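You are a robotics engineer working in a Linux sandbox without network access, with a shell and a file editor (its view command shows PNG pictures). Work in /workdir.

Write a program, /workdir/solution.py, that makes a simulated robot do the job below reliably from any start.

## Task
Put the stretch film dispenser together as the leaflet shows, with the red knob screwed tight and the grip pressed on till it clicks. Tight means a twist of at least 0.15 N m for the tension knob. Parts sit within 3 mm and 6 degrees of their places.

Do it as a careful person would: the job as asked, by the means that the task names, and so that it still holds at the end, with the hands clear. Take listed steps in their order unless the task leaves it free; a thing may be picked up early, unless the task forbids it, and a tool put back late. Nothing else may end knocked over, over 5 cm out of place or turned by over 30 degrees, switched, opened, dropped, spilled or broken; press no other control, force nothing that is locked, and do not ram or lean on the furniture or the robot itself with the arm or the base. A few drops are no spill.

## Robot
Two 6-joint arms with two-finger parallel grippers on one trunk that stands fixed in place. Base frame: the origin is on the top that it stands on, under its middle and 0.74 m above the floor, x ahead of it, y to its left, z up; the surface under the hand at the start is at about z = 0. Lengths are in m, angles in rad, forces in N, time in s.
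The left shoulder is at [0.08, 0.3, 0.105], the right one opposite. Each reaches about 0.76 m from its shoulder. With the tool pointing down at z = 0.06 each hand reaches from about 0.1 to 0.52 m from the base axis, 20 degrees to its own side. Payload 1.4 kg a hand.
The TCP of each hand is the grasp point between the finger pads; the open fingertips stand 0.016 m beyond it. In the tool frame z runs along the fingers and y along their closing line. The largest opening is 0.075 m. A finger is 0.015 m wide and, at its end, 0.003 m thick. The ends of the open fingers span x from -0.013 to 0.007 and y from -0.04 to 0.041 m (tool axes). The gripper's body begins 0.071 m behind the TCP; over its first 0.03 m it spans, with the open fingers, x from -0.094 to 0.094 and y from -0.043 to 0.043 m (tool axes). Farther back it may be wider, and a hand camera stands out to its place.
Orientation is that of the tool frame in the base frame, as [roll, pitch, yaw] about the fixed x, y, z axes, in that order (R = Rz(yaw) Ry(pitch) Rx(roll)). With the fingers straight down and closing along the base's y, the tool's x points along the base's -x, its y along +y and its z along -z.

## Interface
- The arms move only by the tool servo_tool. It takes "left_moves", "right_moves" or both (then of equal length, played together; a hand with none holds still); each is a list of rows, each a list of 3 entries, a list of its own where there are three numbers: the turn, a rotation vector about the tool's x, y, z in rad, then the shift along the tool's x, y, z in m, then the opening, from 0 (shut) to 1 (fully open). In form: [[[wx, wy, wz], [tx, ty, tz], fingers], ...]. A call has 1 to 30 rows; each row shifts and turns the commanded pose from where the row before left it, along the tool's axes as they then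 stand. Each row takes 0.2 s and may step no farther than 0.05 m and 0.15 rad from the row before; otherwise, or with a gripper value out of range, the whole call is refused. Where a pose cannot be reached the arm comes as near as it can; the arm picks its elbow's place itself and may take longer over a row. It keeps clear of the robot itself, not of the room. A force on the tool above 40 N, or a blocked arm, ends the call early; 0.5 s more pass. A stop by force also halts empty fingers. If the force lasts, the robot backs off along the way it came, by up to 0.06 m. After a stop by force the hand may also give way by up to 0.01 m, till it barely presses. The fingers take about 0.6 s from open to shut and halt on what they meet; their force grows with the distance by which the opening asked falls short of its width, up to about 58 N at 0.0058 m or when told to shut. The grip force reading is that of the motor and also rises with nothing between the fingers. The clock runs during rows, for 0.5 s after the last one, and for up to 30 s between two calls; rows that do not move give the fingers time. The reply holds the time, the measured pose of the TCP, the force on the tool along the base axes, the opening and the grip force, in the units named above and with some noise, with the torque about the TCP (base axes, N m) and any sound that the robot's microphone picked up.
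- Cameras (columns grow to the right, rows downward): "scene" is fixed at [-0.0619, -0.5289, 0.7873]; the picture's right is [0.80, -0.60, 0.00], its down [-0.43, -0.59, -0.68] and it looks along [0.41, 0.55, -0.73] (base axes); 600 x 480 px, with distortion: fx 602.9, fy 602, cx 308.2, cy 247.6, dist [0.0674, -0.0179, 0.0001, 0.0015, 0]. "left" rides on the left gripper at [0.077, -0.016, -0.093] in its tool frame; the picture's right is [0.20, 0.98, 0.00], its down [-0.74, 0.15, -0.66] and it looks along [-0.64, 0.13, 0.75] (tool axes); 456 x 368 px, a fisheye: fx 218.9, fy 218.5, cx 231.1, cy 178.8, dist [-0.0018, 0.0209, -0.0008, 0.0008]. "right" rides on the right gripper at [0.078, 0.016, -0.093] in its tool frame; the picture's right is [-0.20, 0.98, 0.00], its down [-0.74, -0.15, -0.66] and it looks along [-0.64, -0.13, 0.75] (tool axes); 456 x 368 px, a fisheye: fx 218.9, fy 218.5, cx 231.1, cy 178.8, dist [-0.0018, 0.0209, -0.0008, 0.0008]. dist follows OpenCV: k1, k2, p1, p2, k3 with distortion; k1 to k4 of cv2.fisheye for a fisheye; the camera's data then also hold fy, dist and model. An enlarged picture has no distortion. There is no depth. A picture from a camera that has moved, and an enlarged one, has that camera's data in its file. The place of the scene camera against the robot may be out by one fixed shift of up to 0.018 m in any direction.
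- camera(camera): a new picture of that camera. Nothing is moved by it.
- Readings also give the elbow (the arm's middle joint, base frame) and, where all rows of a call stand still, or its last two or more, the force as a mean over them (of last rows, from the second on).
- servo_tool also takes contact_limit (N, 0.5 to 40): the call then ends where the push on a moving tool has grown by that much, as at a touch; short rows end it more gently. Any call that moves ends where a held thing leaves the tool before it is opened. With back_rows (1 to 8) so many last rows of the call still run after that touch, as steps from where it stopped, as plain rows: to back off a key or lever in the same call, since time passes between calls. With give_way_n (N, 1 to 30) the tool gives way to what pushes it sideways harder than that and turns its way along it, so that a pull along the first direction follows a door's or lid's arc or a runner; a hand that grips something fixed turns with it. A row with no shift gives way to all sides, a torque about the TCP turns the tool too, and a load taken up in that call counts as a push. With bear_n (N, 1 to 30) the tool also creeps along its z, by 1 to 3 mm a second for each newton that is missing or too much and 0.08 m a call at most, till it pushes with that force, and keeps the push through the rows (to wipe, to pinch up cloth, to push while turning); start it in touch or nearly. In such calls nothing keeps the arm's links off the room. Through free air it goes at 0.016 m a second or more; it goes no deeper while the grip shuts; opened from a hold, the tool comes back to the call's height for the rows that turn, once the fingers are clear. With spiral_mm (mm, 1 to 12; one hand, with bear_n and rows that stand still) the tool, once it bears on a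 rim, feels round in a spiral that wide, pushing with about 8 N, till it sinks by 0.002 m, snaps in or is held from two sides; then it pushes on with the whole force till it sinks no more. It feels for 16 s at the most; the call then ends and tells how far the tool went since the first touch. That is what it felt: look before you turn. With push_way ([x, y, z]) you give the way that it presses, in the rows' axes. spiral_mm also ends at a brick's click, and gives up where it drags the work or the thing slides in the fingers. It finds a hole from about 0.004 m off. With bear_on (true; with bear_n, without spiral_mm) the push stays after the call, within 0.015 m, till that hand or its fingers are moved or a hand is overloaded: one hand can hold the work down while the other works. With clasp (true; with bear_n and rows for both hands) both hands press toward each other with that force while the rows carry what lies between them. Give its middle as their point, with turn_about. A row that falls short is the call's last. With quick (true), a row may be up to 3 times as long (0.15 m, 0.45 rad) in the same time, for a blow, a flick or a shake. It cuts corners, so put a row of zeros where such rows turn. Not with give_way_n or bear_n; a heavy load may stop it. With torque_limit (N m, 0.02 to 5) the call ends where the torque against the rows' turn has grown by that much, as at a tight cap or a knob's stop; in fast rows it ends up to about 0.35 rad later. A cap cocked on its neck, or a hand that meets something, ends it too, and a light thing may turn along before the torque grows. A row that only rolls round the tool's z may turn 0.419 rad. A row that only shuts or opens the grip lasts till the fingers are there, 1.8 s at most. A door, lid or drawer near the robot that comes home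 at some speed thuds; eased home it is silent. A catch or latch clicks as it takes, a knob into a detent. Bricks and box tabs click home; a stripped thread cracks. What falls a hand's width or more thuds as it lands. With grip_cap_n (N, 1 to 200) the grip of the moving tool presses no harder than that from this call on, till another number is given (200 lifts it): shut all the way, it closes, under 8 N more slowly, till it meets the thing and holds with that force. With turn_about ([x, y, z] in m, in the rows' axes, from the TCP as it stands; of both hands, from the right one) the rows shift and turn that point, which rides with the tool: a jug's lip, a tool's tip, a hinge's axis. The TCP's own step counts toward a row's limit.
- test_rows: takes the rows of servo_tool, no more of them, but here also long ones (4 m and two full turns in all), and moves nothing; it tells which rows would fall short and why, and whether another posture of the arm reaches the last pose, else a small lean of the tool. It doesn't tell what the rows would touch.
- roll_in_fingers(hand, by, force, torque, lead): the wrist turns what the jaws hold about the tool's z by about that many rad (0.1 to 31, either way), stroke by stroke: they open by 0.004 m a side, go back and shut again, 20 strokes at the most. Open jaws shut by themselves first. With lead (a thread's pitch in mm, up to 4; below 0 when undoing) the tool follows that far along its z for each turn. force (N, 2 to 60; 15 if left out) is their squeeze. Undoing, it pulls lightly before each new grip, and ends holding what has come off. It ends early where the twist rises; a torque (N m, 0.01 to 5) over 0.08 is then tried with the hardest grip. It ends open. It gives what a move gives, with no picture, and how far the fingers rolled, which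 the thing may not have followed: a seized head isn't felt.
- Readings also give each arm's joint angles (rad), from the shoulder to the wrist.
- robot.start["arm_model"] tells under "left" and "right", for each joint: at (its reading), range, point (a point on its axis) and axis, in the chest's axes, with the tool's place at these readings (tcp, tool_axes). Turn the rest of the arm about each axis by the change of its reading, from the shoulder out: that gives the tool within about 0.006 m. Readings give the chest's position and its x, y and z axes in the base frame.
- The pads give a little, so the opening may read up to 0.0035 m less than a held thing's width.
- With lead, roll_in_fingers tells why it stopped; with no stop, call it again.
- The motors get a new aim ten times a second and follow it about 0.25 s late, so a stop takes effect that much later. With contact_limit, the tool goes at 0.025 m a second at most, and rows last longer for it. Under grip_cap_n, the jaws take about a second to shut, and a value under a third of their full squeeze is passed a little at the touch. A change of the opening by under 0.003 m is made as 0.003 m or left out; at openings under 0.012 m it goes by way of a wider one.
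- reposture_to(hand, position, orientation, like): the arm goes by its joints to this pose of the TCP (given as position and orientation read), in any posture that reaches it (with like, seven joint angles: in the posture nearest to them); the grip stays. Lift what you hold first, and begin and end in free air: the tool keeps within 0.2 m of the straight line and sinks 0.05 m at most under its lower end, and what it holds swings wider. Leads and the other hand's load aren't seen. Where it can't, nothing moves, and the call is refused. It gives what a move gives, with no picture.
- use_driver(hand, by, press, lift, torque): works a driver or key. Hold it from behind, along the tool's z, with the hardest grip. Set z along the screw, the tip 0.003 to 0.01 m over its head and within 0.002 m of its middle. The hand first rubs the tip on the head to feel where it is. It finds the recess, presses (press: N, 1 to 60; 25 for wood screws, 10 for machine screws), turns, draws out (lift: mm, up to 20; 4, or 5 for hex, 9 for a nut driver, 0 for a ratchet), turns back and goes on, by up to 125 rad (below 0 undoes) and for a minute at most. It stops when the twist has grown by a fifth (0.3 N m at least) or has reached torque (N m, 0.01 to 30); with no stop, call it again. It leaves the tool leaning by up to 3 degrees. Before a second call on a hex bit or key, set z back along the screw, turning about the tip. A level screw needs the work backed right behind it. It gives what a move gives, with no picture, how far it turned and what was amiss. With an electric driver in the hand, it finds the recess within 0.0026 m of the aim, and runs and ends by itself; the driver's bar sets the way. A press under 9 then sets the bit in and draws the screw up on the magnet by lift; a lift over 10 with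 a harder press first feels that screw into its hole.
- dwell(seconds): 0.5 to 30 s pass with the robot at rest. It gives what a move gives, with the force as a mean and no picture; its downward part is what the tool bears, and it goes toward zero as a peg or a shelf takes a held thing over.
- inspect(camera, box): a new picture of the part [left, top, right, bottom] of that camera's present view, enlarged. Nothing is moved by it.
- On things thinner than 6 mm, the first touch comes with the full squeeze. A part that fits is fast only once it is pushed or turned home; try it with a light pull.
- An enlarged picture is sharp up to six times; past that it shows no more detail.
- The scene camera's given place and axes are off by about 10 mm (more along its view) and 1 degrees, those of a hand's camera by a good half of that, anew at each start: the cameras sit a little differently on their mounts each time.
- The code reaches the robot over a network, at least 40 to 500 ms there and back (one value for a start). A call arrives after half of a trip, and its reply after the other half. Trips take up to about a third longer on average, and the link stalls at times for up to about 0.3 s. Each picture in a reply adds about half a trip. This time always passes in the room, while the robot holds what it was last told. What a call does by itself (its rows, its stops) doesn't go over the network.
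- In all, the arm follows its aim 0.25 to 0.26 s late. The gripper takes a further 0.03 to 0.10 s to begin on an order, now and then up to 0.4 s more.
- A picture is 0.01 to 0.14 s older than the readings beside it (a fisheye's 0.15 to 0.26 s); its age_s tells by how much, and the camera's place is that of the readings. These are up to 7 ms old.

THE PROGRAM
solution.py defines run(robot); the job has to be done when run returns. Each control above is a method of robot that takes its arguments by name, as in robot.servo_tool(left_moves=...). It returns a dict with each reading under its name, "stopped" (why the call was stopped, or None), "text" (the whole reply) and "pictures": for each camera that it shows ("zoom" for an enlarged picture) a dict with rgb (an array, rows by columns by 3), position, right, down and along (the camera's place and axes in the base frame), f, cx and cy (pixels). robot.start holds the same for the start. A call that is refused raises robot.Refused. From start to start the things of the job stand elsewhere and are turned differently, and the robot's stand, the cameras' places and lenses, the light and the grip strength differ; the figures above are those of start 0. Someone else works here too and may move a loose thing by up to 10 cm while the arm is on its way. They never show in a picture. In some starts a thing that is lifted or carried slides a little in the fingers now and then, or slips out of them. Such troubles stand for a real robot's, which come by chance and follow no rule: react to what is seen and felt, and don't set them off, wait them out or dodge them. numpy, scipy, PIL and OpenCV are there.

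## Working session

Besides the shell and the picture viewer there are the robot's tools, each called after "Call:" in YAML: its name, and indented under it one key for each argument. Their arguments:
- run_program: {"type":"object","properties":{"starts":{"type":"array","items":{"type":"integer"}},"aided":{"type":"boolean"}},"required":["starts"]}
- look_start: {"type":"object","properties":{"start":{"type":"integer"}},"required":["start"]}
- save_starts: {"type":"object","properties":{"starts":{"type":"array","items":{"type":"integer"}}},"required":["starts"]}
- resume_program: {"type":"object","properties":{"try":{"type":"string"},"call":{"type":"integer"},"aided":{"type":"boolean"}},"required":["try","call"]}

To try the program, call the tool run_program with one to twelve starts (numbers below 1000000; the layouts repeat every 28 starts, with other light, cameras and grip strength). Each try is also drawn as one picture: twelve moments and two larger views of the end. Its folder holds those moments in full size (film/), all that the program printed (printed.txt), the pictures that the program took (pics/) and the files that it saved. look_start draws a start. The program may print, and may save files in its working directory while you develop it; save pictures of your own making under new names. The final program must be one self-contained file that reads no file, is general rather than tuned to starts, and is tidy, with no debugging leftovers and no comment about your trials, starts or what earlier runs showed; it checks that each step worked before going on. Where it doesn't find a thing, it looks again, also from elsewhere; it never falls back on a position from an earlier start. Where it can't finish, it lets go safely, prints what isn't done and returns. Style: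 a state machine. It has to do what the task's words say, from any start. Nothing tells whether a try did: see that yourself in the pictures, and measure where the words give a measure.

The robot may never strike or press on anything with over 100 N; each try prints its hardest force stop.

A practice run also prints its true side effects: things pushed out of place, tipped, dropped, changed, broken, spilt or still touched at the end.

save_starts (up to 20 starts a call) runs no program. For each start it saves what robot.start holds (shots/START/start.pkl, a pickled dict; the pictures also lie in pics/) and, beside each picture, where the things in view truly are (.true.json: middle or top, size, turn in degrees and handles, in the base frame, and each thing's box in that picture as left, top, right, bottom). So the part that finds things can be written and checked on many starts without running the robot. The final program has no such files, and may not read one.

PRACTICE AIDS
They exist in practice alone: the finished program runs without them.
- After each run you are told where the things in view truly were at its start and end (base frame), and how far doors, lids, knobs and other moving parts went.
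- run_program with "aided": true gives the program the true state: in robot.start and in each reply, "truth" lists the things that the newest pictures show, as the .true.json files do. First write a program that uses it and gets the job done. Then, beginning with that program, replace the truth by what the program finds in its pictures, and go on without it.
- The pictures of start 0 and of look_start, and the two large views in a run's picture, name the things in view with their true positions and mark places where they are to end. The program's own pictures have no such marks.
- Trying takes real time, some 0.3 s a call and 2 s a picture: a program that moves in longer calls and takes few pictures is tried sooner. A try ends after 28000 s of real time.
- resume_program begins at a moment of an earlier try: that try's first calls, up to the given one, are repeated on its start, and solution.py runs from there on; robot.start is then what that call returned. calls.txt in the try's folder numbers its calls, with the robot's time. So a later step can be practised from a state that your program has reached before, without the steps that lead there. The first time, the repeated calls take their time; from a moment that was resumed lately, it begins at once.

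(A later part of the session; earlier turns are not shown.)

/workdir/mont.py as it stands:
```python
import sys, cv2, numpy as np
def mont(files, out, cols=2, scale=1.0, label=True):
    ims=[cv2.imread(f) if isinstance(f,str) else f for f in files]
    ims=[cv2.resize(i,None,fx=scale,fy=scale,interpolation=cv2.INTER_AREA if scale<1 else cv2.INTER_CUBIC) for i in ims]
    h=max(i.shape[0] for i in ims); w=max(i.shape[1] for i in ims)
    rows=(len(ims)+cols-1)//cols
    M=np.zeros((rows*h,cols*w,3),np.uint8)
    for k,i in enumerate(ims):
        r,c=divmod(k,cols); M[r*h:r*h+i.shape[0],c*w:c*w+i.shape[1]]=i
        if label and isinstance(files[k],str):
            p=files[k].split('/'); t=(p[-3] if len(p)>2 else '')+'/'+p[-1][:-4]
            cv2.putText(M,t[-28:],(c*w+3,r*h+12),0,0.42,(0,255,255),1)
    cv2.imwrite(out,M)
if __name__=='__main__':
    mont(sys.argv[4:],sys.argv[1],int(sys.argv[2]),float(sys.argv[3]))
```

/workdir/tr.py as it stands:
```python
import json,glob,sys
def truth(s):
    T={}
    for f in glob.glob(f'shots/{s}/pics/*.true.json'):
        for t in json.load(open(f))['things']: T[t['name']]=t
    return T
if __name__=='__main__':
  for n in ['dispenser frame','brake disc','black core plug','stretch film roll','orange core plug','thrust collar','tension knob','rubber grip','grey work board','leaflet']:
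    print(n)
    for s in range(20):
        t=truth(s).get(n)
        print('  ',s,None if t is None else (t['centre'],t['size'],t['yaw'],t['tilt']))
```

```bash
cd /workdir && sed -n 401,780p src/g_job.py; cat build.py
```

```text
            yield rest @ pose(R=rot(-Z * (heading(arm.held[2, :3]) + 30 * DEG))), rest
            yield kind.resting(0), kind.resting(0)
            return
        points = np.vstack([kind.corners, apply(inv(arm.held), finger_points(round(arm.span, 3)))])
        for lean in sorted(np.r_[0, righting_tilt(arm.held) - np.arange(-38, 47, 7) * DEG], key=abs):
            R = rot(arm.held[1, :3] * lean)
            T = pose(Z * (BOARD - (points @ R[2]).min()) - R @ kind.middle * [1, 1, 0], R)
            for rest, most in zip(kind.rests, kind.settles):
                if rest - 5 * DEG <= abs(lean) <= most + 2 * DEG and apply(T, kind.corners)[:, 2].min() < BOARD + 0.02:
                    yield T, pose(R=rot(Z * heading(R[:, 2]))) @ kind.resting(rest)

    def promising(self, arm, kind, T):
        """Whether a part that rests at T can be fitted from there, or else be righted a good deal further."""
        if kind.ready(T):
            return any(self.fitting_grasps(kind, T))
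        return any(lean_left(grasp.held) <= max(0.1, lean_of(T) - 0.9) for grasp in self.grasps(arm, kind, T)[:1])

    def plan_relay(self, arm, kind):
        """A free pose on the board for the held part, a promising one if there is any."""
        room = self.room
        sides = (-1, 1) if arm is self.left and kind is not GRIP else (-1,)
        spots = [room.frame[:3, 3] * [1, 1, 0] + [x, side * y, 0]
                 for x, y, side in product(np.arange(-0.06, 0.1, 0.03), np.arange(0.26, 0.1, -0.03), sides)]
        spots.sort(key=lambda p: 0.1 * norm(p - self.fitter(kind).base) - min(room.gap(p[None] + Z * 0.017), 0.085))
        for choosy, (setting, rest), spot in product((True, False), self.settings(arm, kind), spots):
            T = pose(spot) @ setting
            for spin in self.placings(arm, kind, arm.held, [T, raised(T, 0.04 + 0.01 * (kind is ROLL))])[:None if lies(rest) else 1]:
                spun = turn_about(T[:3, 3], spin[:3, :3])
                ends = [spun @ pose(spot, rot(Z * more * DEG)) @ rest for more in (0, -20, 20)]
                if room.gap(apply(ends[0], kind.corners)) > 0.008 and all(self.promising(arm, kind, U) for U in ends if choosy):
                    return spun @ T
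        raise Setback(f"there is no room to set the {kind.name} down")

    def at_knob(self, yaw):
        R = tool_axes(yaw, KNOB.tilt)
        return pose(self.knob[:3, 3] + Z * KNOB.tip - R @ TIP, R)

    def knob_yaws(self):
        """The headings with which the left hand can stand at the knob."""
        yaws = self.left.bearing(self.knob[:3, 3]) + np.arange(-70, 71) * DEG
        return yaws[[self.left.slack(self.at_knob(yaw)) > 0.07 for yaw in yaws]]

    def swing_round(self, goal):
        """Swing the open hand round the knob to this heading."""
        start = facing(self.left.tool)
        self.left.follow([self.at_knob(yaw) for yaw in np.linspace(start, goal, int(abs(goal - start) / 0.13) + 2)[1:]], rest=1)

    def twist_knob(self, sink):
        """Turn the held knob clockwise as far as the arm can, or till it is tight; tells whether it is tight."""
        arm, start = self.left, self.knob @ inv(self.left.held)
        idle = arm.read("ft_torque")[2]

        def turned(angle):
            return raised(turn_about(self.knob[:3, 3], rot(-Z * angle)) @ start, -sink * min(1, 4 * angle))

        def angle_now():
            return -heading((arm.tool @ inv(start))[:3, 0])

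        most = 0
        while most < 120 * DEG and arm.slack(turned(most + DEG)) > 0.075:
            most += DEG
        free = arm.follow([turned(a) for a in np.linspace(0, most, int(most / 0.13) + 2)[1:]], rest=2, torque_limit=0.3)
        load = arm.read("ft_torque")[2] - idle
        for step in range(16 if load > 0.2 or not free else 0):
            if load > TIGHT or angle_now() > most + DEG or (step > 4 and load < 0.15):
                break
            arm.line(turned(angle_now() + 3 * DEG), rest=2)
            load = arm.read("ft_torque")[2] - idle
        self.knob = pose(self.knob[:3, 3], rot(-Z * angle_now()) @ self.knob[:3, :3])
        return load > TIGHT

    def clicked(self):
        return any("snap" in sound or "click" in sound for arm in self.arms for sound in arm.sounds)

    def missing(self):
        held = [arm.load for arm in self.arms]
        return [kind for kind in (ROLL, KNOB, COLLAR, ORANGE_PLUG, DISC, GRIP, BLACK_PLUG)
                if kind not in self.room.things() and kind not in held]

    def lift_clear(self, arm):
        """Raise the fingertips, or the held part, over the rod that they are at; elsewhere lean and draw in if need be."""
        T = arm.tool
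        low = apply(T, [TIP] if arm.load is None else apply(arm.held, arm.load.corners))[:, 2].min()
        near = self.room.frame is not None and self.room.gap(T[None, :3, 3], self.room.loose) < 0.04
        rise = max(0.035, BOARD + self.kind.rod_top + 0.02 - low) if near else 0.05
        goals = [] if near and arm.load else [self.room.aloft(arm, pose(-inward * level(arm.bearing(T[:3, 3]))) @ T, T[2, 3] + rise)
                                              for inward in ((0,) if near else (0, 0.02, 0.05))]
        arm.line(next((goal for goal in goals if goal is not None), raised(T, rise)), 0.012, rest=1)

    # ---- states

    def rise(self):
        for arm in self.arms:
            start = arm.tool
            for height, lean in ((0.17, 13), (0.24, 24)):
                arm.line(pose([start[0, 3], start[1, 3], height], tool_axes(0, lean * DEG)))
        return self.learn_fingers

    def learn_fingers(self):
        """See where the fingertips truly are in each hand's picture, against another background if need be."""
        for arm in self.arms:
            for yaw, reach, lean in ((25, 0.24, 28), (0, 0.27, 35), (45, 0.24, 45), (-20, 0.22, 25), (10, 0.3, 55)):
                self.park(arm, yaw, reach, lean)
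                if fit_fingers(arm):
                    break
            else:
                raise Setback(f"the {arm.side} fingers were not made out")
        return self.find_frame

    def find_frame(self):
        for attempt in range(3):
            for arm in self.lookouts(attempt):
                view = arm.look()
                for T, in sightings(view, FRAME, view.fingers):
                    fit = self.see_frame(arm, T, rough=True)
                    if fit:
                        self.sights = [fit.sight]
                        self.room.frame = calibrate(self.arms, self.sights, fit.pose)
                        self.room.floor = BOARD + ROLL.height
                        return self.learn_arms
        raise Setback("the frame was not found")

    def learn_arms(self):
        """Look at the frame from many sides, to learn how the arms truly stand."""
        room = self.room
        for k, arm in enumerate(self.arms):
            self.use(arm)
            poses = room.vantages(arm, apply(room.frame, Z * 0.05), (0.22, 0.27, 0.33), (10, 20, 30, 42), [(17, 0)], 0.045)
            been = [joints for j, joints, _ in self.sights if j == k]
            while poses and sum(sight[0] == k for sight in self.sights) < 6:
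                novelty = [min([norm(arm.joints(T) - q) for q in been], default=0) for T in poses]
                room.travel(arm, poses.pop(int(np.argmax(novelty))))
                been.append(arm.joints(arm.tool))
                fit = self.see_frame(arm, room.frame, rough=True)
                if fit and fit.pose[:3, 0] @ room.frame[:3, 0] > 0.9:
                    self.sights.append(fit.sight)
                    room.frame = calibrate(self.arms, self.sights, room.frame)
            if sum(sight[0] == k for sight in self.sights) < 4:
                raise Setback(f"the {arm.side} camera has not seen the frame often enough")
        self.frame = room.frame
        return self.survey

    def survey(self):
        """Look over the board till each part's place is known; one that left the hand may also be on its rod."""
        self.room.floor = BOARD + (ROLL.height if ROLL in self.missing() else 0.05)
        for attempt in range(3):
            for arm in self.lookouts(attempt):
                self.scan(arm, self.missing())
                if not self.missing():
                    return self.choose
            for arm in self.arms if self.kind in self.missing() else []:
                self.use(self.other(arm))
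                self.watch(arm, apply(self.room.frame, [self.kind.rod_x, 0, self.kind.rod_top]))
                if self.see_fitted(self.other(arm), self.kind, doubtful=True):
                    return self.choose
        raise Setback("not found: " + ", ".join(kind.name for kind in self.missing()))

    def choose(self):
        """Go on with what the leaflet shows next."""
        room = self.room
        room.frame, room.floor = self.frame, BOARD
        if KNOB in room.fitted and not self.tight:
            return self.reach_knob
        if GRIP in room.fitted:
            return None if self.clicked() else self.press
        kind = next(kind for kind in PARTS if kind not in room.fitted)
        self.kind, self.picks = kind, self.picks * (kind is self.kind)
        return self.survey if self.missing() else self.pick

    def pick(self):
        room = self.room
        self.picks += 1
        kind, arm, T, held, span, opening = self.plan_pick()
        self.use(arm)
        room.travel(arm, self.overlook(arm, kind, T @ inv(held), T))
        for above in (0.008, None):
            if not self.see_loose(arm, kind, [T]):
                arm.line(self.overlook(arm, kind, T @ inv(held), T), rest=1)
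                self.scan(arm, [kind])
                raise Setback(f"the {kind.name} was not seen where it had been")
            change = untwist(inv(T) @ room.loose[kind])
            if norm(change[:3]) > 0.015 or norm(change[3:] / [1, 1, 3]) > 0.17:
                return self.choose
            T = room.loose[kind]
            grasp = T @ inv(held)
            if above:
                self.see_neighbours(arm, kind)
                if room.clearance(arm, grasp, opening, [kind]) < 0:
                    raise Setback(f"there is too little room round the {kind.name}")
                arm.line(self.hover(kind, grasp, T, above), 0.012, rest=1)
        arm.come_down(grasp)
        arm.held = inv(arm.tool) @ T
        del room.loose[kind]
        arm.shut(kind, span)
        arm.line(raised(arm.tool, 0.035), 0.008, rest=1)
        self.check_load(arm)
        due = kind is self.kind and arm is self.fitter(kind) and kind.ready(T)
        self.spin = self.plan_fitting(arm, kind, arm.held) if due else None
        return self.relay if self.spin is None else self.bring

    def bring(self):
        """Carry a tall part to beside its rod, and see there that it has not slid down so far as to hit the tip."""
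        arm, kind, room = self.arm, self.kind, self.room
        self.use(arm)
        over = self.on_rod(kind.rod_top + 0.03)
        beside = [pose(0.06 * level(heading(arm.tool[:3, 3] - over[:3, 3]) + turn * DEG)) @ over for turn in (0, 40, -40, 80, -80, 120, -120)]
        beside = [T for T in beside if room.flight(arm, T) > 0.025]
        if kind.height > 0.05 and beside:
            room.travel(arm, beside[0])
            self.check_load(arm)
            self.spin = self.plan_fitting(arm, kind, arm.held)
        return self.relay if self.spin is None else self.thread

    def relay(self):
        """Set the held part down where, and how, it can be taken better."""
        arm, kind, room = self.arm, self.arm.load, self.room
        self.use(arm)
        T = self.plan_relay(arm, kind)
        room.travel(arm, raised(T, 0.035 + 0.015 * (kind is ROLL)) @ inv(arm.held))
        self.see_load(arm)
        arm.line(raised(T, 0.008) @ inv(arm.held), 0.008)
        arm.line(raised(T, -0.003) @ inv(arm.held), 0.004)
        arm.open(kind.opening)
        arm.line(self.hover(kind, arm.tool, T, 0.015), 0.012, rest=1)
        if not self.see_loose(arm, kind, [T if kind is GRIP else pose(apply(T, kind.middle) * [1, 1, 0]) @ kind.resting(0)]):
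            self.scan(arm, [kind])
        return self.choose

    def thread(self):
        """Lower the part over its rod as far as the hand can follow it, and let it go."""
        arm, kind, room, top = self.arm, self.kind, self.room, self.kind.rod_top
        self.left.sounds, self.right.sounds = [], []
        room.travel(arm, self.on_rod(top + 0.03))
        self.watch(arm, apply(room.frame, [kind.rod_x, 0, top + 0.015]))
        self.check_load(arm)
        self.enter(top, 0.008 if kind is KNOB else 0.013)
        if kind is KNOB:
            return self.start_knob
        if kind is ROLL:
            self.lower(BLACK_PLUG.seat + BLACK_PLUG.height + 0.03)
            self.enter(BLACK_PLUG.seat + BLACK_PLUG.height, 0.015)
        end = self.foot()[2]
        while end > kind.seat and room.clearance(arm, self.on_rod(end - 0.001), kind.opening, room.fitted) > 0.007:
            end -= 0.001
        if not self.lower(end) and self.foot()[2] > top - 0.02:
            raise Setback(f"the {kind.name} sticks on its rod")
        arm.open(kind.opening)
        if kind is GRIP:
            arm.line(self.on_rod(top + 0.03), 0.012, rest=1)
        else:
            self.lift_clear(arm)
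        return self.check_seat

    def check_seat(self):
        """See that the part has come to rest in its place."""
        if not any(self.see_fitted(arm, self.kind) for arm in (self.other(self.arm), self.arm)):
            raise Setback(f"the {self.kind.name} is not seen in its place")
        return self.choose

    def start_knob(self):
        """Give the knob its first turn, so that the thread takes it."""
        arm = self.left
        self.knob = self.on_rod(self.foot()[2]) @ arm.held
        self.room.fitted.append(KNOB)
        self.twist_knob(0.003)
        arm.open(KNOB.opening)
        self.lift_clear(arm)
        return self.reach_knob

    def reach_knob(self):
        arm, room = self.left, self.room
        self.use(arm)
        arm.opening = KNOB.opening
        for turn in (0, 0.5, -0.5):
            yaw = arm.bearing(self.knob[:3, 3]) + turn
            room.travel(arm, room.aloft(arm, self.at_knob(yaw), self.at_knob(yaw)[2, 3] + 0.035))
            if self.see_knob(arm):
                arm.line(self.at_knob(yaw), 0.008)
                return self.grip_knob
        room.fitted.remove(KNOB)
        raise Setback("the knob is not on the spindle")

    def grip_knob(self):
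        """Go back round the knob and take it by two flats."""
        arm, first = self.left, self.knob_yaws().max()
        self.swing_round(first)
        self.see_knob(arm)
        yaw = first - (first - heading(self.knob[:3, 0]) + 4 * DEG) % (60 * DEG) + 4 * DEG
        self.swing_round(min(yaw, first))
        arm.held = inv(self.at_knob(min(yaw, first))) @ self.knob
        arm.shut(KNOB, KNOB.width)
        return self.turn_knob

    def turn_knob(self):
        arm = self.left
        tight = self.twist_knob(0.0005)
        arm.open(KNOB.opening)
        if not tight:
            return self.grip_knob
        self.see_knob(arm)
        self.lift_clear(arm)
        if (inv(self.room.frame) @ self.knob)[2, 3] > KNOB.seat + 0.004:
            raise Setback("the knob sticks before it is down")
        self.tight = True
        return self.choose

    def press(self):
        """Push the rubber grip down with the shut fingertips till it clicks."""
        room, arm = self.room, self.left
        self.use(arm)
        seat = room.frame @ seat_of(GRIP)
        for tilt in range(8, 40, 4):
            R = tool_axes(0, tilt * DEG)
            touch = pose(Z * GRIP.height - R @ TIP, R)
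            spins = self.placings(arm, GRIP, inv(touch), [seat, raised(seat, 0.04)], [GRIP])
            if spins:
                break
        else:
            raise Setback("the top of the rubber grip cannot be reached")
        arm.opening = FULL_OPENING
        room.travel(arm, raised(seat, 0.04) @ spins[0] @ touch)
        fit = self.see_frame(arm, room.frame)
        if fit:
            room.frame = levelled(fit.pose, [POST_X, 0, POST_TOP])
        seat = room.frame @ seat_of(GRIP)
        arm.open(0)
        for up in (0.015, 0.008):
            arm.line(raised(seat, up) @ spins[0] @ touch, 0.005)
        aim = arm.aim
        for _ in range(18):
            arm.line(raised(arm.tool, -0.005), rest=2)
            if arm.read("wrist_force")[2] > (15 if self.clicked() else 33):
                break
        arm.retrace(aim, 0.025)
        arm.open(FULL_OPENING)
        if not self.clicked():
            raise Setback("the rubber grip has not clicked")
        return self.choose

    def recover(self):
        """Get the working hand into free air and go on from what is known."""
        arm, room = self.arm, self.room
        if self.frame is None:
            return self.learn_fingers if room.frame is None else self.learn_arms
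        if arm.load is KNOB and KNOB in room.fitted:
            arm.open(KNOB.opening)
        if room.flight(arm, arm.tool) < 0.015:
            self.lift_clear(arm)
        return self.relay if arm.load else self.choose

    def finish(self):
        """Set down what is still held, take the hands away and tell what is not done."""
        for arm in self.arms:
            try:
                if arm.load and arm.load not in self.room.fitted:
                    self.lift_clear(arm)
                    self.relay()
            except self.troubles:
                arm.play([arm.row(pose(arm.tool[2, :3] * -0.01))] * 25, contact_limit=6)
            try:
                arm.open(arm.opening)
                if self.room.flight(arm, arm.tool) < 0.015:
                    self.lift_clear(arm)
                self.park(arm)
            except self.troubles as trouble:
                print("Setback:", trouble)
        undone = [f"the {kind.name} is not fitted" for kind in PARTS if kind not in self.room.fitted]
        undone += ["the knob is not tight"] * (not self.tight) + ["the grip has not clicked"] * (not self.clicked())
        print("Not done: " + "; ".join(undone) if undone else "The dispenser is put together.")


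def run(robot):
    Job(robot).run()
"""build.py [final] | build.py resume RUN CALL : concatenates src into solution.py"""
import glob,sys,pickle,zlib,base64,re
core=''.join(open(f).read() for f in sorted(glob.glob('src/*.py')))
def snaps(run):
    f=open(glob.glob(f'runs/{run}*')[0]+'/snap.pkl','rb'); out=[]
    while True:
        try: out.append(pickle.load(f))
        except EOFError: return out
if __name__=='__main__':
    if sys.argv[1:2]==['final']: open('solution.py','w').write(core); sys.exit()
    res=None
    if sys.argv[1:2]==['resume']:
        S=snaps(sys.argv[2]); first=(snaps(sys.argv[4]) if len(sys.argv)>4 else S)[0]['start']
        first['pictures']={k:{**v,'rgb':v['rgb']*0} for k,v in first['pictures'].items()}
        s=[q for q in S if q['n']==int(sys.argv[3])][-1]; s['start']=None
        res=base64.b64encode(zlib.compress(pickle.dumps((first,s)))).decode(); print('resume in',s['state'])
    states=re.findall(r'    def (\w+)\(self\):',core[core.index('# ---- states'):]); states=[s for s in states if s!='missing']
    extra=open('extra.py').read() if glob.glob('extra.py') else ''
    open('solution.py','w').write(core+'\n'+extra+f'\nRESUME={res!r}\nSTATES={states!r}\n'+open('hooks.py').read())
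```

```bash
cd /workdir && cat hooks.py; cat sm.py; cat plan_test.py | head -50; cat v/extra_drop.py; python3 -c "import pyflakes" ; python3 -c "import black"; python3 -c "import pycodestyle"; python3 --version
```

```text
# ======== dev hooks
import pickle, time, traceback, inspect as _insp
np.set_printoptions(precision=1, suppress=True, linewidth=170)
LOG = open('log.txt', 'w'); DUMP = []; N = [0]; TRUTH = {}
_print = print
def log(*a): _print(*a, file=LOG, flush=True)
def print(*a): log('!!', *a); _print(*a)
def mm(v): return np.round(np.asarray(v) * 1e3, 1)
def tilt_of(T): return np.round(np.degrees([T[0, 2], T[1, 2]]), 1)
class Rec:
    def __init__(s, robot):
        s._r = robot; s.start = robot.start; s.Refused = robot.Refused
        for t in robot.start.get('truth', []): TRUTH[t['name']] = t
    def __getattr__(s, n):
        def f(**kw):
            r = getattr(s._r, n)(**kw); N[0] += 1
            for t in r.get('truth', []): TRUTH[t['name']] = t
            if n == 'servo_tool':
                for side in ('left', 'right'):
                    if side + '_moves' in kw:
                        rows = kw[side + '_moves']
                        extra = [l[:110] for l in r['text'].split('\n') if not l.startswith(('left', 'right', 'clock', 'chest', 'stop', 'head'))]
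                        who = [fr.function for fr in _insp.stack()[1:7] if fr.function not in ('play', 'follow', 'run', 'w', 'f')][:2]
                        log(f" #{N[0]} {r['clock']}s {side[0]} {'<'.join(who)} n{len(rows)}", {k: v for k, v in kw.items() if 'moves' not in k} or '', mm(r[side + '_position']), 'F', r[side + '_wrist_force'], 'Tz', r[side + '_ft_torque'][2], 'w', r[side + '_grip_width'], r[side + '_grasp_force'], (r['stopped'] or '')[:80], extra or '')
            DUMP.append(dict(n=N[0], call=n, kw=kw, r={k: v for k, v in r.items() if k not in ('truth',)}))
            return r
        return f
def overlay(view, local, T, cover, name):
    im = np.ascontiguousarray(view.rgb[:, :, ::-1]).copy()
    hid = view.mask(cover, 2 + int(0.006 * view.f[0]))
    for tone, P, uv, n in outline(view, local, T, hid):
        off, cl = find_edges(view, tone, uv, n, 3)
        for p, o, c in zip(uv, off, cl): cv2.circle(im, tuple((p * 4).astype(int)), 4, (0, 255, 0) if abs(o) < 1.5 and c > .3 else (0, 0, 255), -1, cv2.LINE_AA, 2)
    cv2.putText(im, name, (3, 14), 0, 0.5, (0, 255, 255), 1)
    return im
FITS = []; LAST = [None]; CHOSEN = [None]; MR = open('mr.pkl', 'wb')
_mr = match_resting
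def match_resting(view, kind, poses, cover, thorough):
    CHOSEN[0] = out = _mr(view, kind, poses, cover, thorough)
    pickle.dump(dict(n=N[0], camera=view.camera, kind=kind.name, poses=poses, cover=[b.astype(np.float32) for b in cover], thorough=thorough, truth=TRUTH.get(kind.name), out=out and (out.support, out.pose)), MR); MR.flush()
    return out
_Fi = Fit.__init__
def Fi(self, views, shape, expected, leeway, cover=(), start=None, reach=0.02):
    _Fi(self, views, shape, expected, leeway, cover, start, reach); FITS.append((self, views[0], shape, cover))
Fit.__init__ = Fi
def seen(owner, name, describe):
    old = owner[name] if isinstance(owner, dict) else getattr(owner, name)
    def w(*a, **k):
        del FITS[:]; out = old(*a, **k); good = out is not None and out is not False; LAST[0] = out
        if FITS:
            f, v, sh, cov = max(FITS, key=lambda q: q[0].support + (q[0] is CHOSEN[0]))
            tag = f'{N[0]:03d}_{name}'
            cv2.imwrite(tag + '.jpg', overlay(v, sh, f.T, cov, f'{tag} {f.support:.2f} {"ok" if good else "NO"}'))
            log(f'{tag}', 'ok' if good else 'NO', f'{f.support:.2f} n{f.points}', {str(t): round(float(s), 2) for t, s in f.shares.items()} if len(f.shares) > 1 else '', *describe(f, *a)); del FITS[:]
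        else: log(name, 'no view')
        return out
    if isinstance(owner, dict): owner[name] = w
    else: setattr(owner, name, w)
def vs_truth(kind, T):
    t = TRUTH.get(kind.name)
    return ('err', mm(apply(T, kind.middle if kind is not FRAME else Z * 0.078) - t['centre']), 'ttilt', t['tilt']) if t else ()
seen(globals(), 'fit_fingers', lambda f, arm: (arm.side, mm(untwist(inv(arm.given_mount) @ arm.mount)[:3]), np.degrees(untwist(inv(arm.given_mount) @ arm.mount)[3:])))
seen(Job, 'see_frame', lambda f, job, arm, T, *a: (arm.side, 'shift at tip', mm(apply(f.pose, [SPINDLE_X, 0, SPINDLE_TOP]) - apply(T, [SPINDLE_X, 0, SPINDLE_TOP])), 'tilt', tilt_of(f.pose), *vs_truth(FRAME, f.pose)))
seen(Job, 'see_rod', lambda f, job, arm: (arm.side, 'shift at tip', mm(apply(f.pose, [arm.load.rod_x, 0, arm.load.rod_top]) - apply(job.room.frame, [arm.load.rod_x, 0, arm.load.rod_top]))))
seen(Job, 'see_loose', lambda f, job, arm, kind, T: (arm.side, kind.name, mm(f.pose[:3, 3]), 'shift', mm(f.pose[:3, 3] - T[0][:3, 3]), 'lean', round(np.degrees(np.arccos(np.clip(f.pose[2,2],-1,1)))), 'h', round(np.degrees(heading(f.pose[:3,2]))), *vs_truth(kind, f.pose)))
seen(Job, 'see_load', lambda f, job, arm: (arm.side, arm.load.name, 'held', mm(arm.held[:3, 3]), 'axis', np.degrees(np.arcsin(arm.held[:2, 2])), *vs_truth(arm.load, f.pose)))
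seen(Job, 'see_from_side', lambda f, job, arm, T: ('own', mm(T[:3, 3]), tilt_of(T), *(('side', mm(LAST[0][:3, 3]), tilt_of(LAST[0])) if LAST[0] is not None else ())))
seen(Job, 'see_fitted', lambda f, job, arm, kind, *a: (arm.side, kind.name, mm(f.pose[2, 3] - BOARD - kind.seat), TRUTH.get(kind.name, {}).get('centre'), TRUTH.get(kind.name, {}).get('tilt')))
seen(Job, 'see_knob', lambda f, job, arm: (mm(apply(inv(job.room.frame), f.pose[:3, 3])), tilt_of(f.pose), *[TRUTH.get(KNOB.name, {}).get(q) for q in ('centre', 'yaw', 'tilt')], 'frame', *[TRUTH.get(FRAME.name, {}).get(q) for q in ('centre', 'yaw', 'tilt')]))
_si = Job.sight_in
def si(self, arm, *a):
    out = _si(self, arm, *a); T = inv(self.room.frame) @ arm.tool @ arm.held; t, f = TRUTH.get(arm.load.name), TRUTH.get(FRAME.name)
    log('   fused', mm(T[:3, 3]), tilt_of(T), 'middle', mm(apply(T, arm.load.middle)), *(('truly', mm(np.array(t['centre']) - f['centre'] + Z * 0.078), t['tilt']) if t else ())); return out
Job.sight_in = si
_cal = calibrate
def calibrate(arms, sights, frame):
    out = _cal(arms, sights, frame); log('calib', mm(out[:3, 3]), round(np.degrees(heading(out[:3, 0])), 1), np.array([norm(untwist(inv(out) @ arms[k].chain.forward(q + arms[k].offsets) @ arms[k].mount @ s) / ([0.0015] * 3 + [0.006] * 3)) for k, q, s in sights]), *[np.degrees(a.offsets) for a in arms]); return out
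_line = Arm.line
def line(self, goal, *a, **k):
    out = _line(self, goal, *a, **k); T = self.tool; log('      miss', mm(T[:3, 3] - goal[:3, 3]), np.degrees(rotvec(T @ inv(goal))), *(('foot', mm(apply(inv(JOB[0].room.frame) @ T, self.held[:3, 3]))) if self.load and JOB[0].room.frame is not None else ())); return out
Arm.line = line
_wig = Arm.wiggle
def wig(self, r):
    _wig(self, r); log('      miss wiggle foot', mm(apply(inv(JOB[0].room.frame) @ self.tool, self.held[:3, 3])))
Arm.wiggle = wig
def state_hook(name):
    old = getattr(Job, name)
    def w(self):
        log(f'== {name}', getattr(self.kind, 'name', ''), getattr(self.arm, 'side', ''), f'call {N[0]} cpu {time.process_time():.0f}'); snapshot(self, name); return old(self)
    w.__name__ = name
    setattr(Job, name, w)
def snapshot(job, name):
    k = lambda x: None if x is None else x.name
    pickle.dump(dict(state=name, n=N[0], kind=k(job.kind), arm=getattr(job.arm, 'side', None), start={q: v for q, v in job.robot.start.items() if q != 'truth'} if N[0] == 0 else None,
        arms=[{**{q: v for q, v in vars(a).items() if q not in ('robot', 'readings', 'load', 'chain', 'lens')}, 'load': k(a.load)} for a in job.arms],
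        room={**vars(job.room), 'loose': {q.name: v for q, v in job.room.loose.items()}, 'fitted': [q.name for q in job.room.fitted]},
        job={q: v for q, v in vars(job).items() if isinstance(v, (int, float, bool, str, np.ndarray))}), SNAP); SNAP.flush()
SNAP = open('snap.pkl', 'wb'); JOB = []
for _n in STATES:
    if hasattr(Job, _n): state_hook(_n)
def run(robot):
    robot = Rec(robot)
    try:
        if RESUME:
            import base64, zlib
            first, S = pickle.loads(zlib.decompress(base64.b64decode(RESUME))); now = robot.start; robot.start = first
            job = Job(robot); JOB.append(job); K = {q.name: q for q in PARTS}; K[None] = None; N[0] = S['n']
            job.left.readings.update(now)
            for a, d in zip(job.arms, S['arms']): vars(a).update(d); a.load = K[d['load']]
            vars(job.room).update(S['room']); job.room.loose = {K[q]: v for q, v in S['room']['loose'].items()}; job.room.fitted = [K[q] for q in S['room']['fitted']]
            vars(job).update(S['job']); job.kind = K[S['kind']]; job.arm = S['arm'] and getattr(job, S['arm']); job.rise = getattr(job, S['state'])
        else:
            job = Job(robot); JOB.append(job)
        job.run()
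    except Exception:
        log(traceback.format_exc()); _print(traceback.format_exc()[-200:])
    log('END calls', N[0], 'cpu', time.process_time())
    pickle.dump(DUMP, open('dump.pkl', 'wb'))
"""summary of runs: sm.py RUN"""
import sys,glob,re
for d in sorted(glob.glob(f'runs/{sys.argv[1]}*'),key=lambda d:int(d.split('start')[1])):
    L=open(d+'/log.txt').read().split('\n'); out=[]; st=''; n=0; strokes=0; tr=[]
    for l in L:
        m=re.match(r'== (\w+) (.*?) ?(left|right)? call (\d+)',l)
        if m:
            st=m[1]; k=m[2].split()[0][:3] if m[2].strip() else ''
            if st=='turn_knob': strokes+=1
            elif st in ('pick','relay','survey','press','recover'): out.append({'pick':k,'relay':'>','survey':'S','press':'P','recover':'R'}[st]+(f'@{m[4]}' if st in('pick','survey') else ''))
        elif l.startswith('!!') and 'put together' not in l: out.append('['+l[3:].replace('Setback: ','')[:60]+']')
        elif 'wiggle foot' in l: out.append('w')
        elif ' retrace<enter' in l: out.append('AGAIN')
        elif 'Traceback' in l: out.append('TRACEBACK')
        elif 'heard' in l: out.append(re.search(r'#\d+',l)[0]+re.search(r'heard: ([^\']*)',l)[1])
        elif ' NO ' in l and st not in ('survey','find_frame','learn_arms'): out.append('no:'+l.split()[0])
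        elif re.match(r' #\d+',l) and re.search(r'stop|reach|blocked|left the',l.split(' w ')[-1]) and 'twist_knob' not in l: out.append('STOP'+l.split()[0])
    print(d[5:],' '.join(out),'| strokes',strokes,L[-2][:30])
from dev import *
from tr import truth
import sys
def setup(s):
    class R: start=pickle.load(open(f'shots/{s}/start.pkl','rb')); Refused=KeyError
    job=Job(R); T=truth(s); room=job.room; room.floor=BOARD
    fy=T[FRAME.name]['centre'][1]
    job.frame=room.frame=pose([.325,fy,BOARD])
    for k in PARTS:
        t=T.get(k.name)
        if t is None: print('unseen',k.name); continue
        rest=k.resting(k.rests[0]); c=np.array(t['centre'])*[1,1,0]
        room.loose[k]=pose(c,rot(Z*(t['yaw']*DEG if k is not GRIP else s*1.1)))@rest
    for a in job.arms: put(a,pose(a.base*[1,1,0]+.24*level(a.outward*25*DEG)+Z*.26,tool_axes(a.outward*25*DEG,28*DEG)))
    return job
def put(a,T): a.readings[a.side+'_position']=T[:3,3]; a.readings[a.side+'_orientation']=Rotation.from_matrix(T[:3,:3]).as_euler('xyz')
if __name__=='__main__':
  for s in map(int,sys.argv[1:]) if sys.argv[1:] else range(20):
    job=setup(s); room=job.room; out=[]; t0=time.time()
    try:
        for kind in PARTS:
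            job.kind=kind
            for it in range(5):
                if kind not in room.loose: break
                k,arm,T,held,sp,op=job.plan_pick(); del room.loose[k]; arm.held=held; arm.span=sp
                cl=room.clearance(arm,T@inv(held),op)
                direct=k is kind and arm is job.fitter(k) and job.plan_fitting(arm,k,held) is not None
                out.append(f'{k.name.split()[0][:3]}{arm.side[0].upper()}{cl*1e3:.0f}'+('' if direct else '>'))
                if not direct: room.loose[k]=job.plan_relay(arm,k)
            room.fitted.append(kind)
    except Setback as e: out.append(str(e))
    print(s,round(room.frame[1,3],3),' '.join(out),f'{time.time()-t0:.0f}s')
_thread = Job.thread; DROPPED = set()
def thread(self):
    arm, kind, room = self.arm, self.kind, self.room
    if kind in DROPPED: return _thread(self)
    DROPPED.add(kind); rng = np.random.default_rng(int(abs(room.frame[0, 3]) * 1e7) + PARTS.index(kind))
    self.use(arm); here = arm.tool
    for k in range(300):
        p = here[:3, 3] + [rng.uniform(-.03, .06), rng.uniform(-.05, .05), 0]; p[2] = rng.uniform(.09, .17); p[0] = np.clip(p[0], .27, .42)
        extra = rng.uniform(55, 120) if kind not in (GRIP,) else rng.uniform(0, 80)
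        T = pose(p, tool_axes(arm.bearing(p) + rng.uniform(-1.5, 1.5), np.arcsin(-here[2, 0]) + extra * DEG))
        if arm.slack(T) > .12 and room.flight(arm, T) > .025 and room.route(arm, T)[1] <= 0: break
    else: return _thread(self)
    room.travel(arm, T); log('   DROP', kind.name, mm(p), 'extra', round(extra)); arm.open(FULL_OPENING); self.setbacks -= 1 * (self.setbacks > 0)
    raise Setback('forced drop')
Job.thread = thread
def grip_knob(self):
    self.tight = True; self.lift_clear(self.left); return self.choose
Job.grip_knob = grip_knob
Python 3.13.15Traceback (most recent call last):
  File "<string>", line 1, in <module>
    import pyflakes
ModuleNotFoundError: No module named 'pyflakes'
Traceback (most recent call last):
  File "<string>", line 1, in <module>
    import black
ModuleNotFoundError: No module named 'black'
Traceback (most recent call last):
  File "<string>", line 1, in <module>
    import pycodestyle
ModuleNotFoundError: No module named 'pycodestyle'
```

```bash
cd /workdir && cat dev.py ed.py | head -80; awk 'length>120' src/*.py | wc -l
```

```text
import pickle,glob,time
from build import core,snaps
exec(core)
np.set_printoptions(precision=1,suppress=True,linewidth=170)
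from mont import mont
def load(run,n=None,first=None):
    S=snaps(run); D=pickle.load(open(glob.glob(f'runs/{run}*')[0]+'/dump.pkl','rb'))
    class R: start=(snaps(first) if first else S)[0]['start']; Refused=KeyError
    job=Job(R); s=[q for q in S if n is None or q['n']<=n][-1]; K={q.name:q for q in PARTS}; K[None]=None
    for a,d in zip(job.arms,s['arms']): vars(a).update(d); a.load=K[d['load']]
    vars(job.room).update(s['room']); job.room.loose={K[q]:v for q,v in s['room']['loose'].items()}; job.room.fitted=[K[q] for q in s['room']['fitted']]
    vars(job).update(s['job']); job.kind=K[s['kind']]; job.arm=s['arm'] and getattr(job,s['arm'])
    for d in D:
        if (n is None or d['n']<=n) and 'left_position' in d['r']: job.left.readings.update(d['r'])
    return job,{d['n']:d for d in D}
def view_of(job,D,n):
    d=D[n]; arm=getattr(job,d['kw']['camera'])
    class Rb:
        camera=inspect=staticmethod(lambda **k:{'pictures':{arm.side:list(d['r']['pictures'].values())[0]}})
    old=arm.robot; arm.robot=Rb; v=arm.look(); arm.robot=old; return arm,v
def overlay(view,shape,T,cover=(),name=''):
    im=np.ascontiguousarray(view.rgb[:,:,::-1]).copy(); hid=view.mask(cover,2+int(0.006*view.f[0]))
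    for tone,P,uv,n in outline(view,shape,inv(view.camera)@T,hid):
        off,cl=find_edges(view,tone,uv,n,3)
        for p,o,c in zip(uv,off,cl): cv2.circle(im,tuple((p*4).astype(int)),3,(0,255,0) if abs(o)<1.5 and c>.3 else (0,0,255),-1,cv2.LINE_AA,2)
    cv2.putText(im,name,(3,14),0,0.5,(0,255,255),1); return im
import glob
def path(f):
    if f.startswith(('src','hooks','extra')): return f if f.endswith('.py') else f+'.py'
    return glob.glob('src/'+f+'*')[0]
def sub(f,a,b,n=1):
    f=path(f); s=open(f).read(); assert a in s,(f,a); open(f,'w').write(s.replace(a,b,n))
def between(f,a,b,new):
    f=path(f); s=open(f).read(); i=s.index(a); j=s.index(b,i+1) if b else len(s); open(f,'w').write(s[:i]+new+s[j:])
45
```

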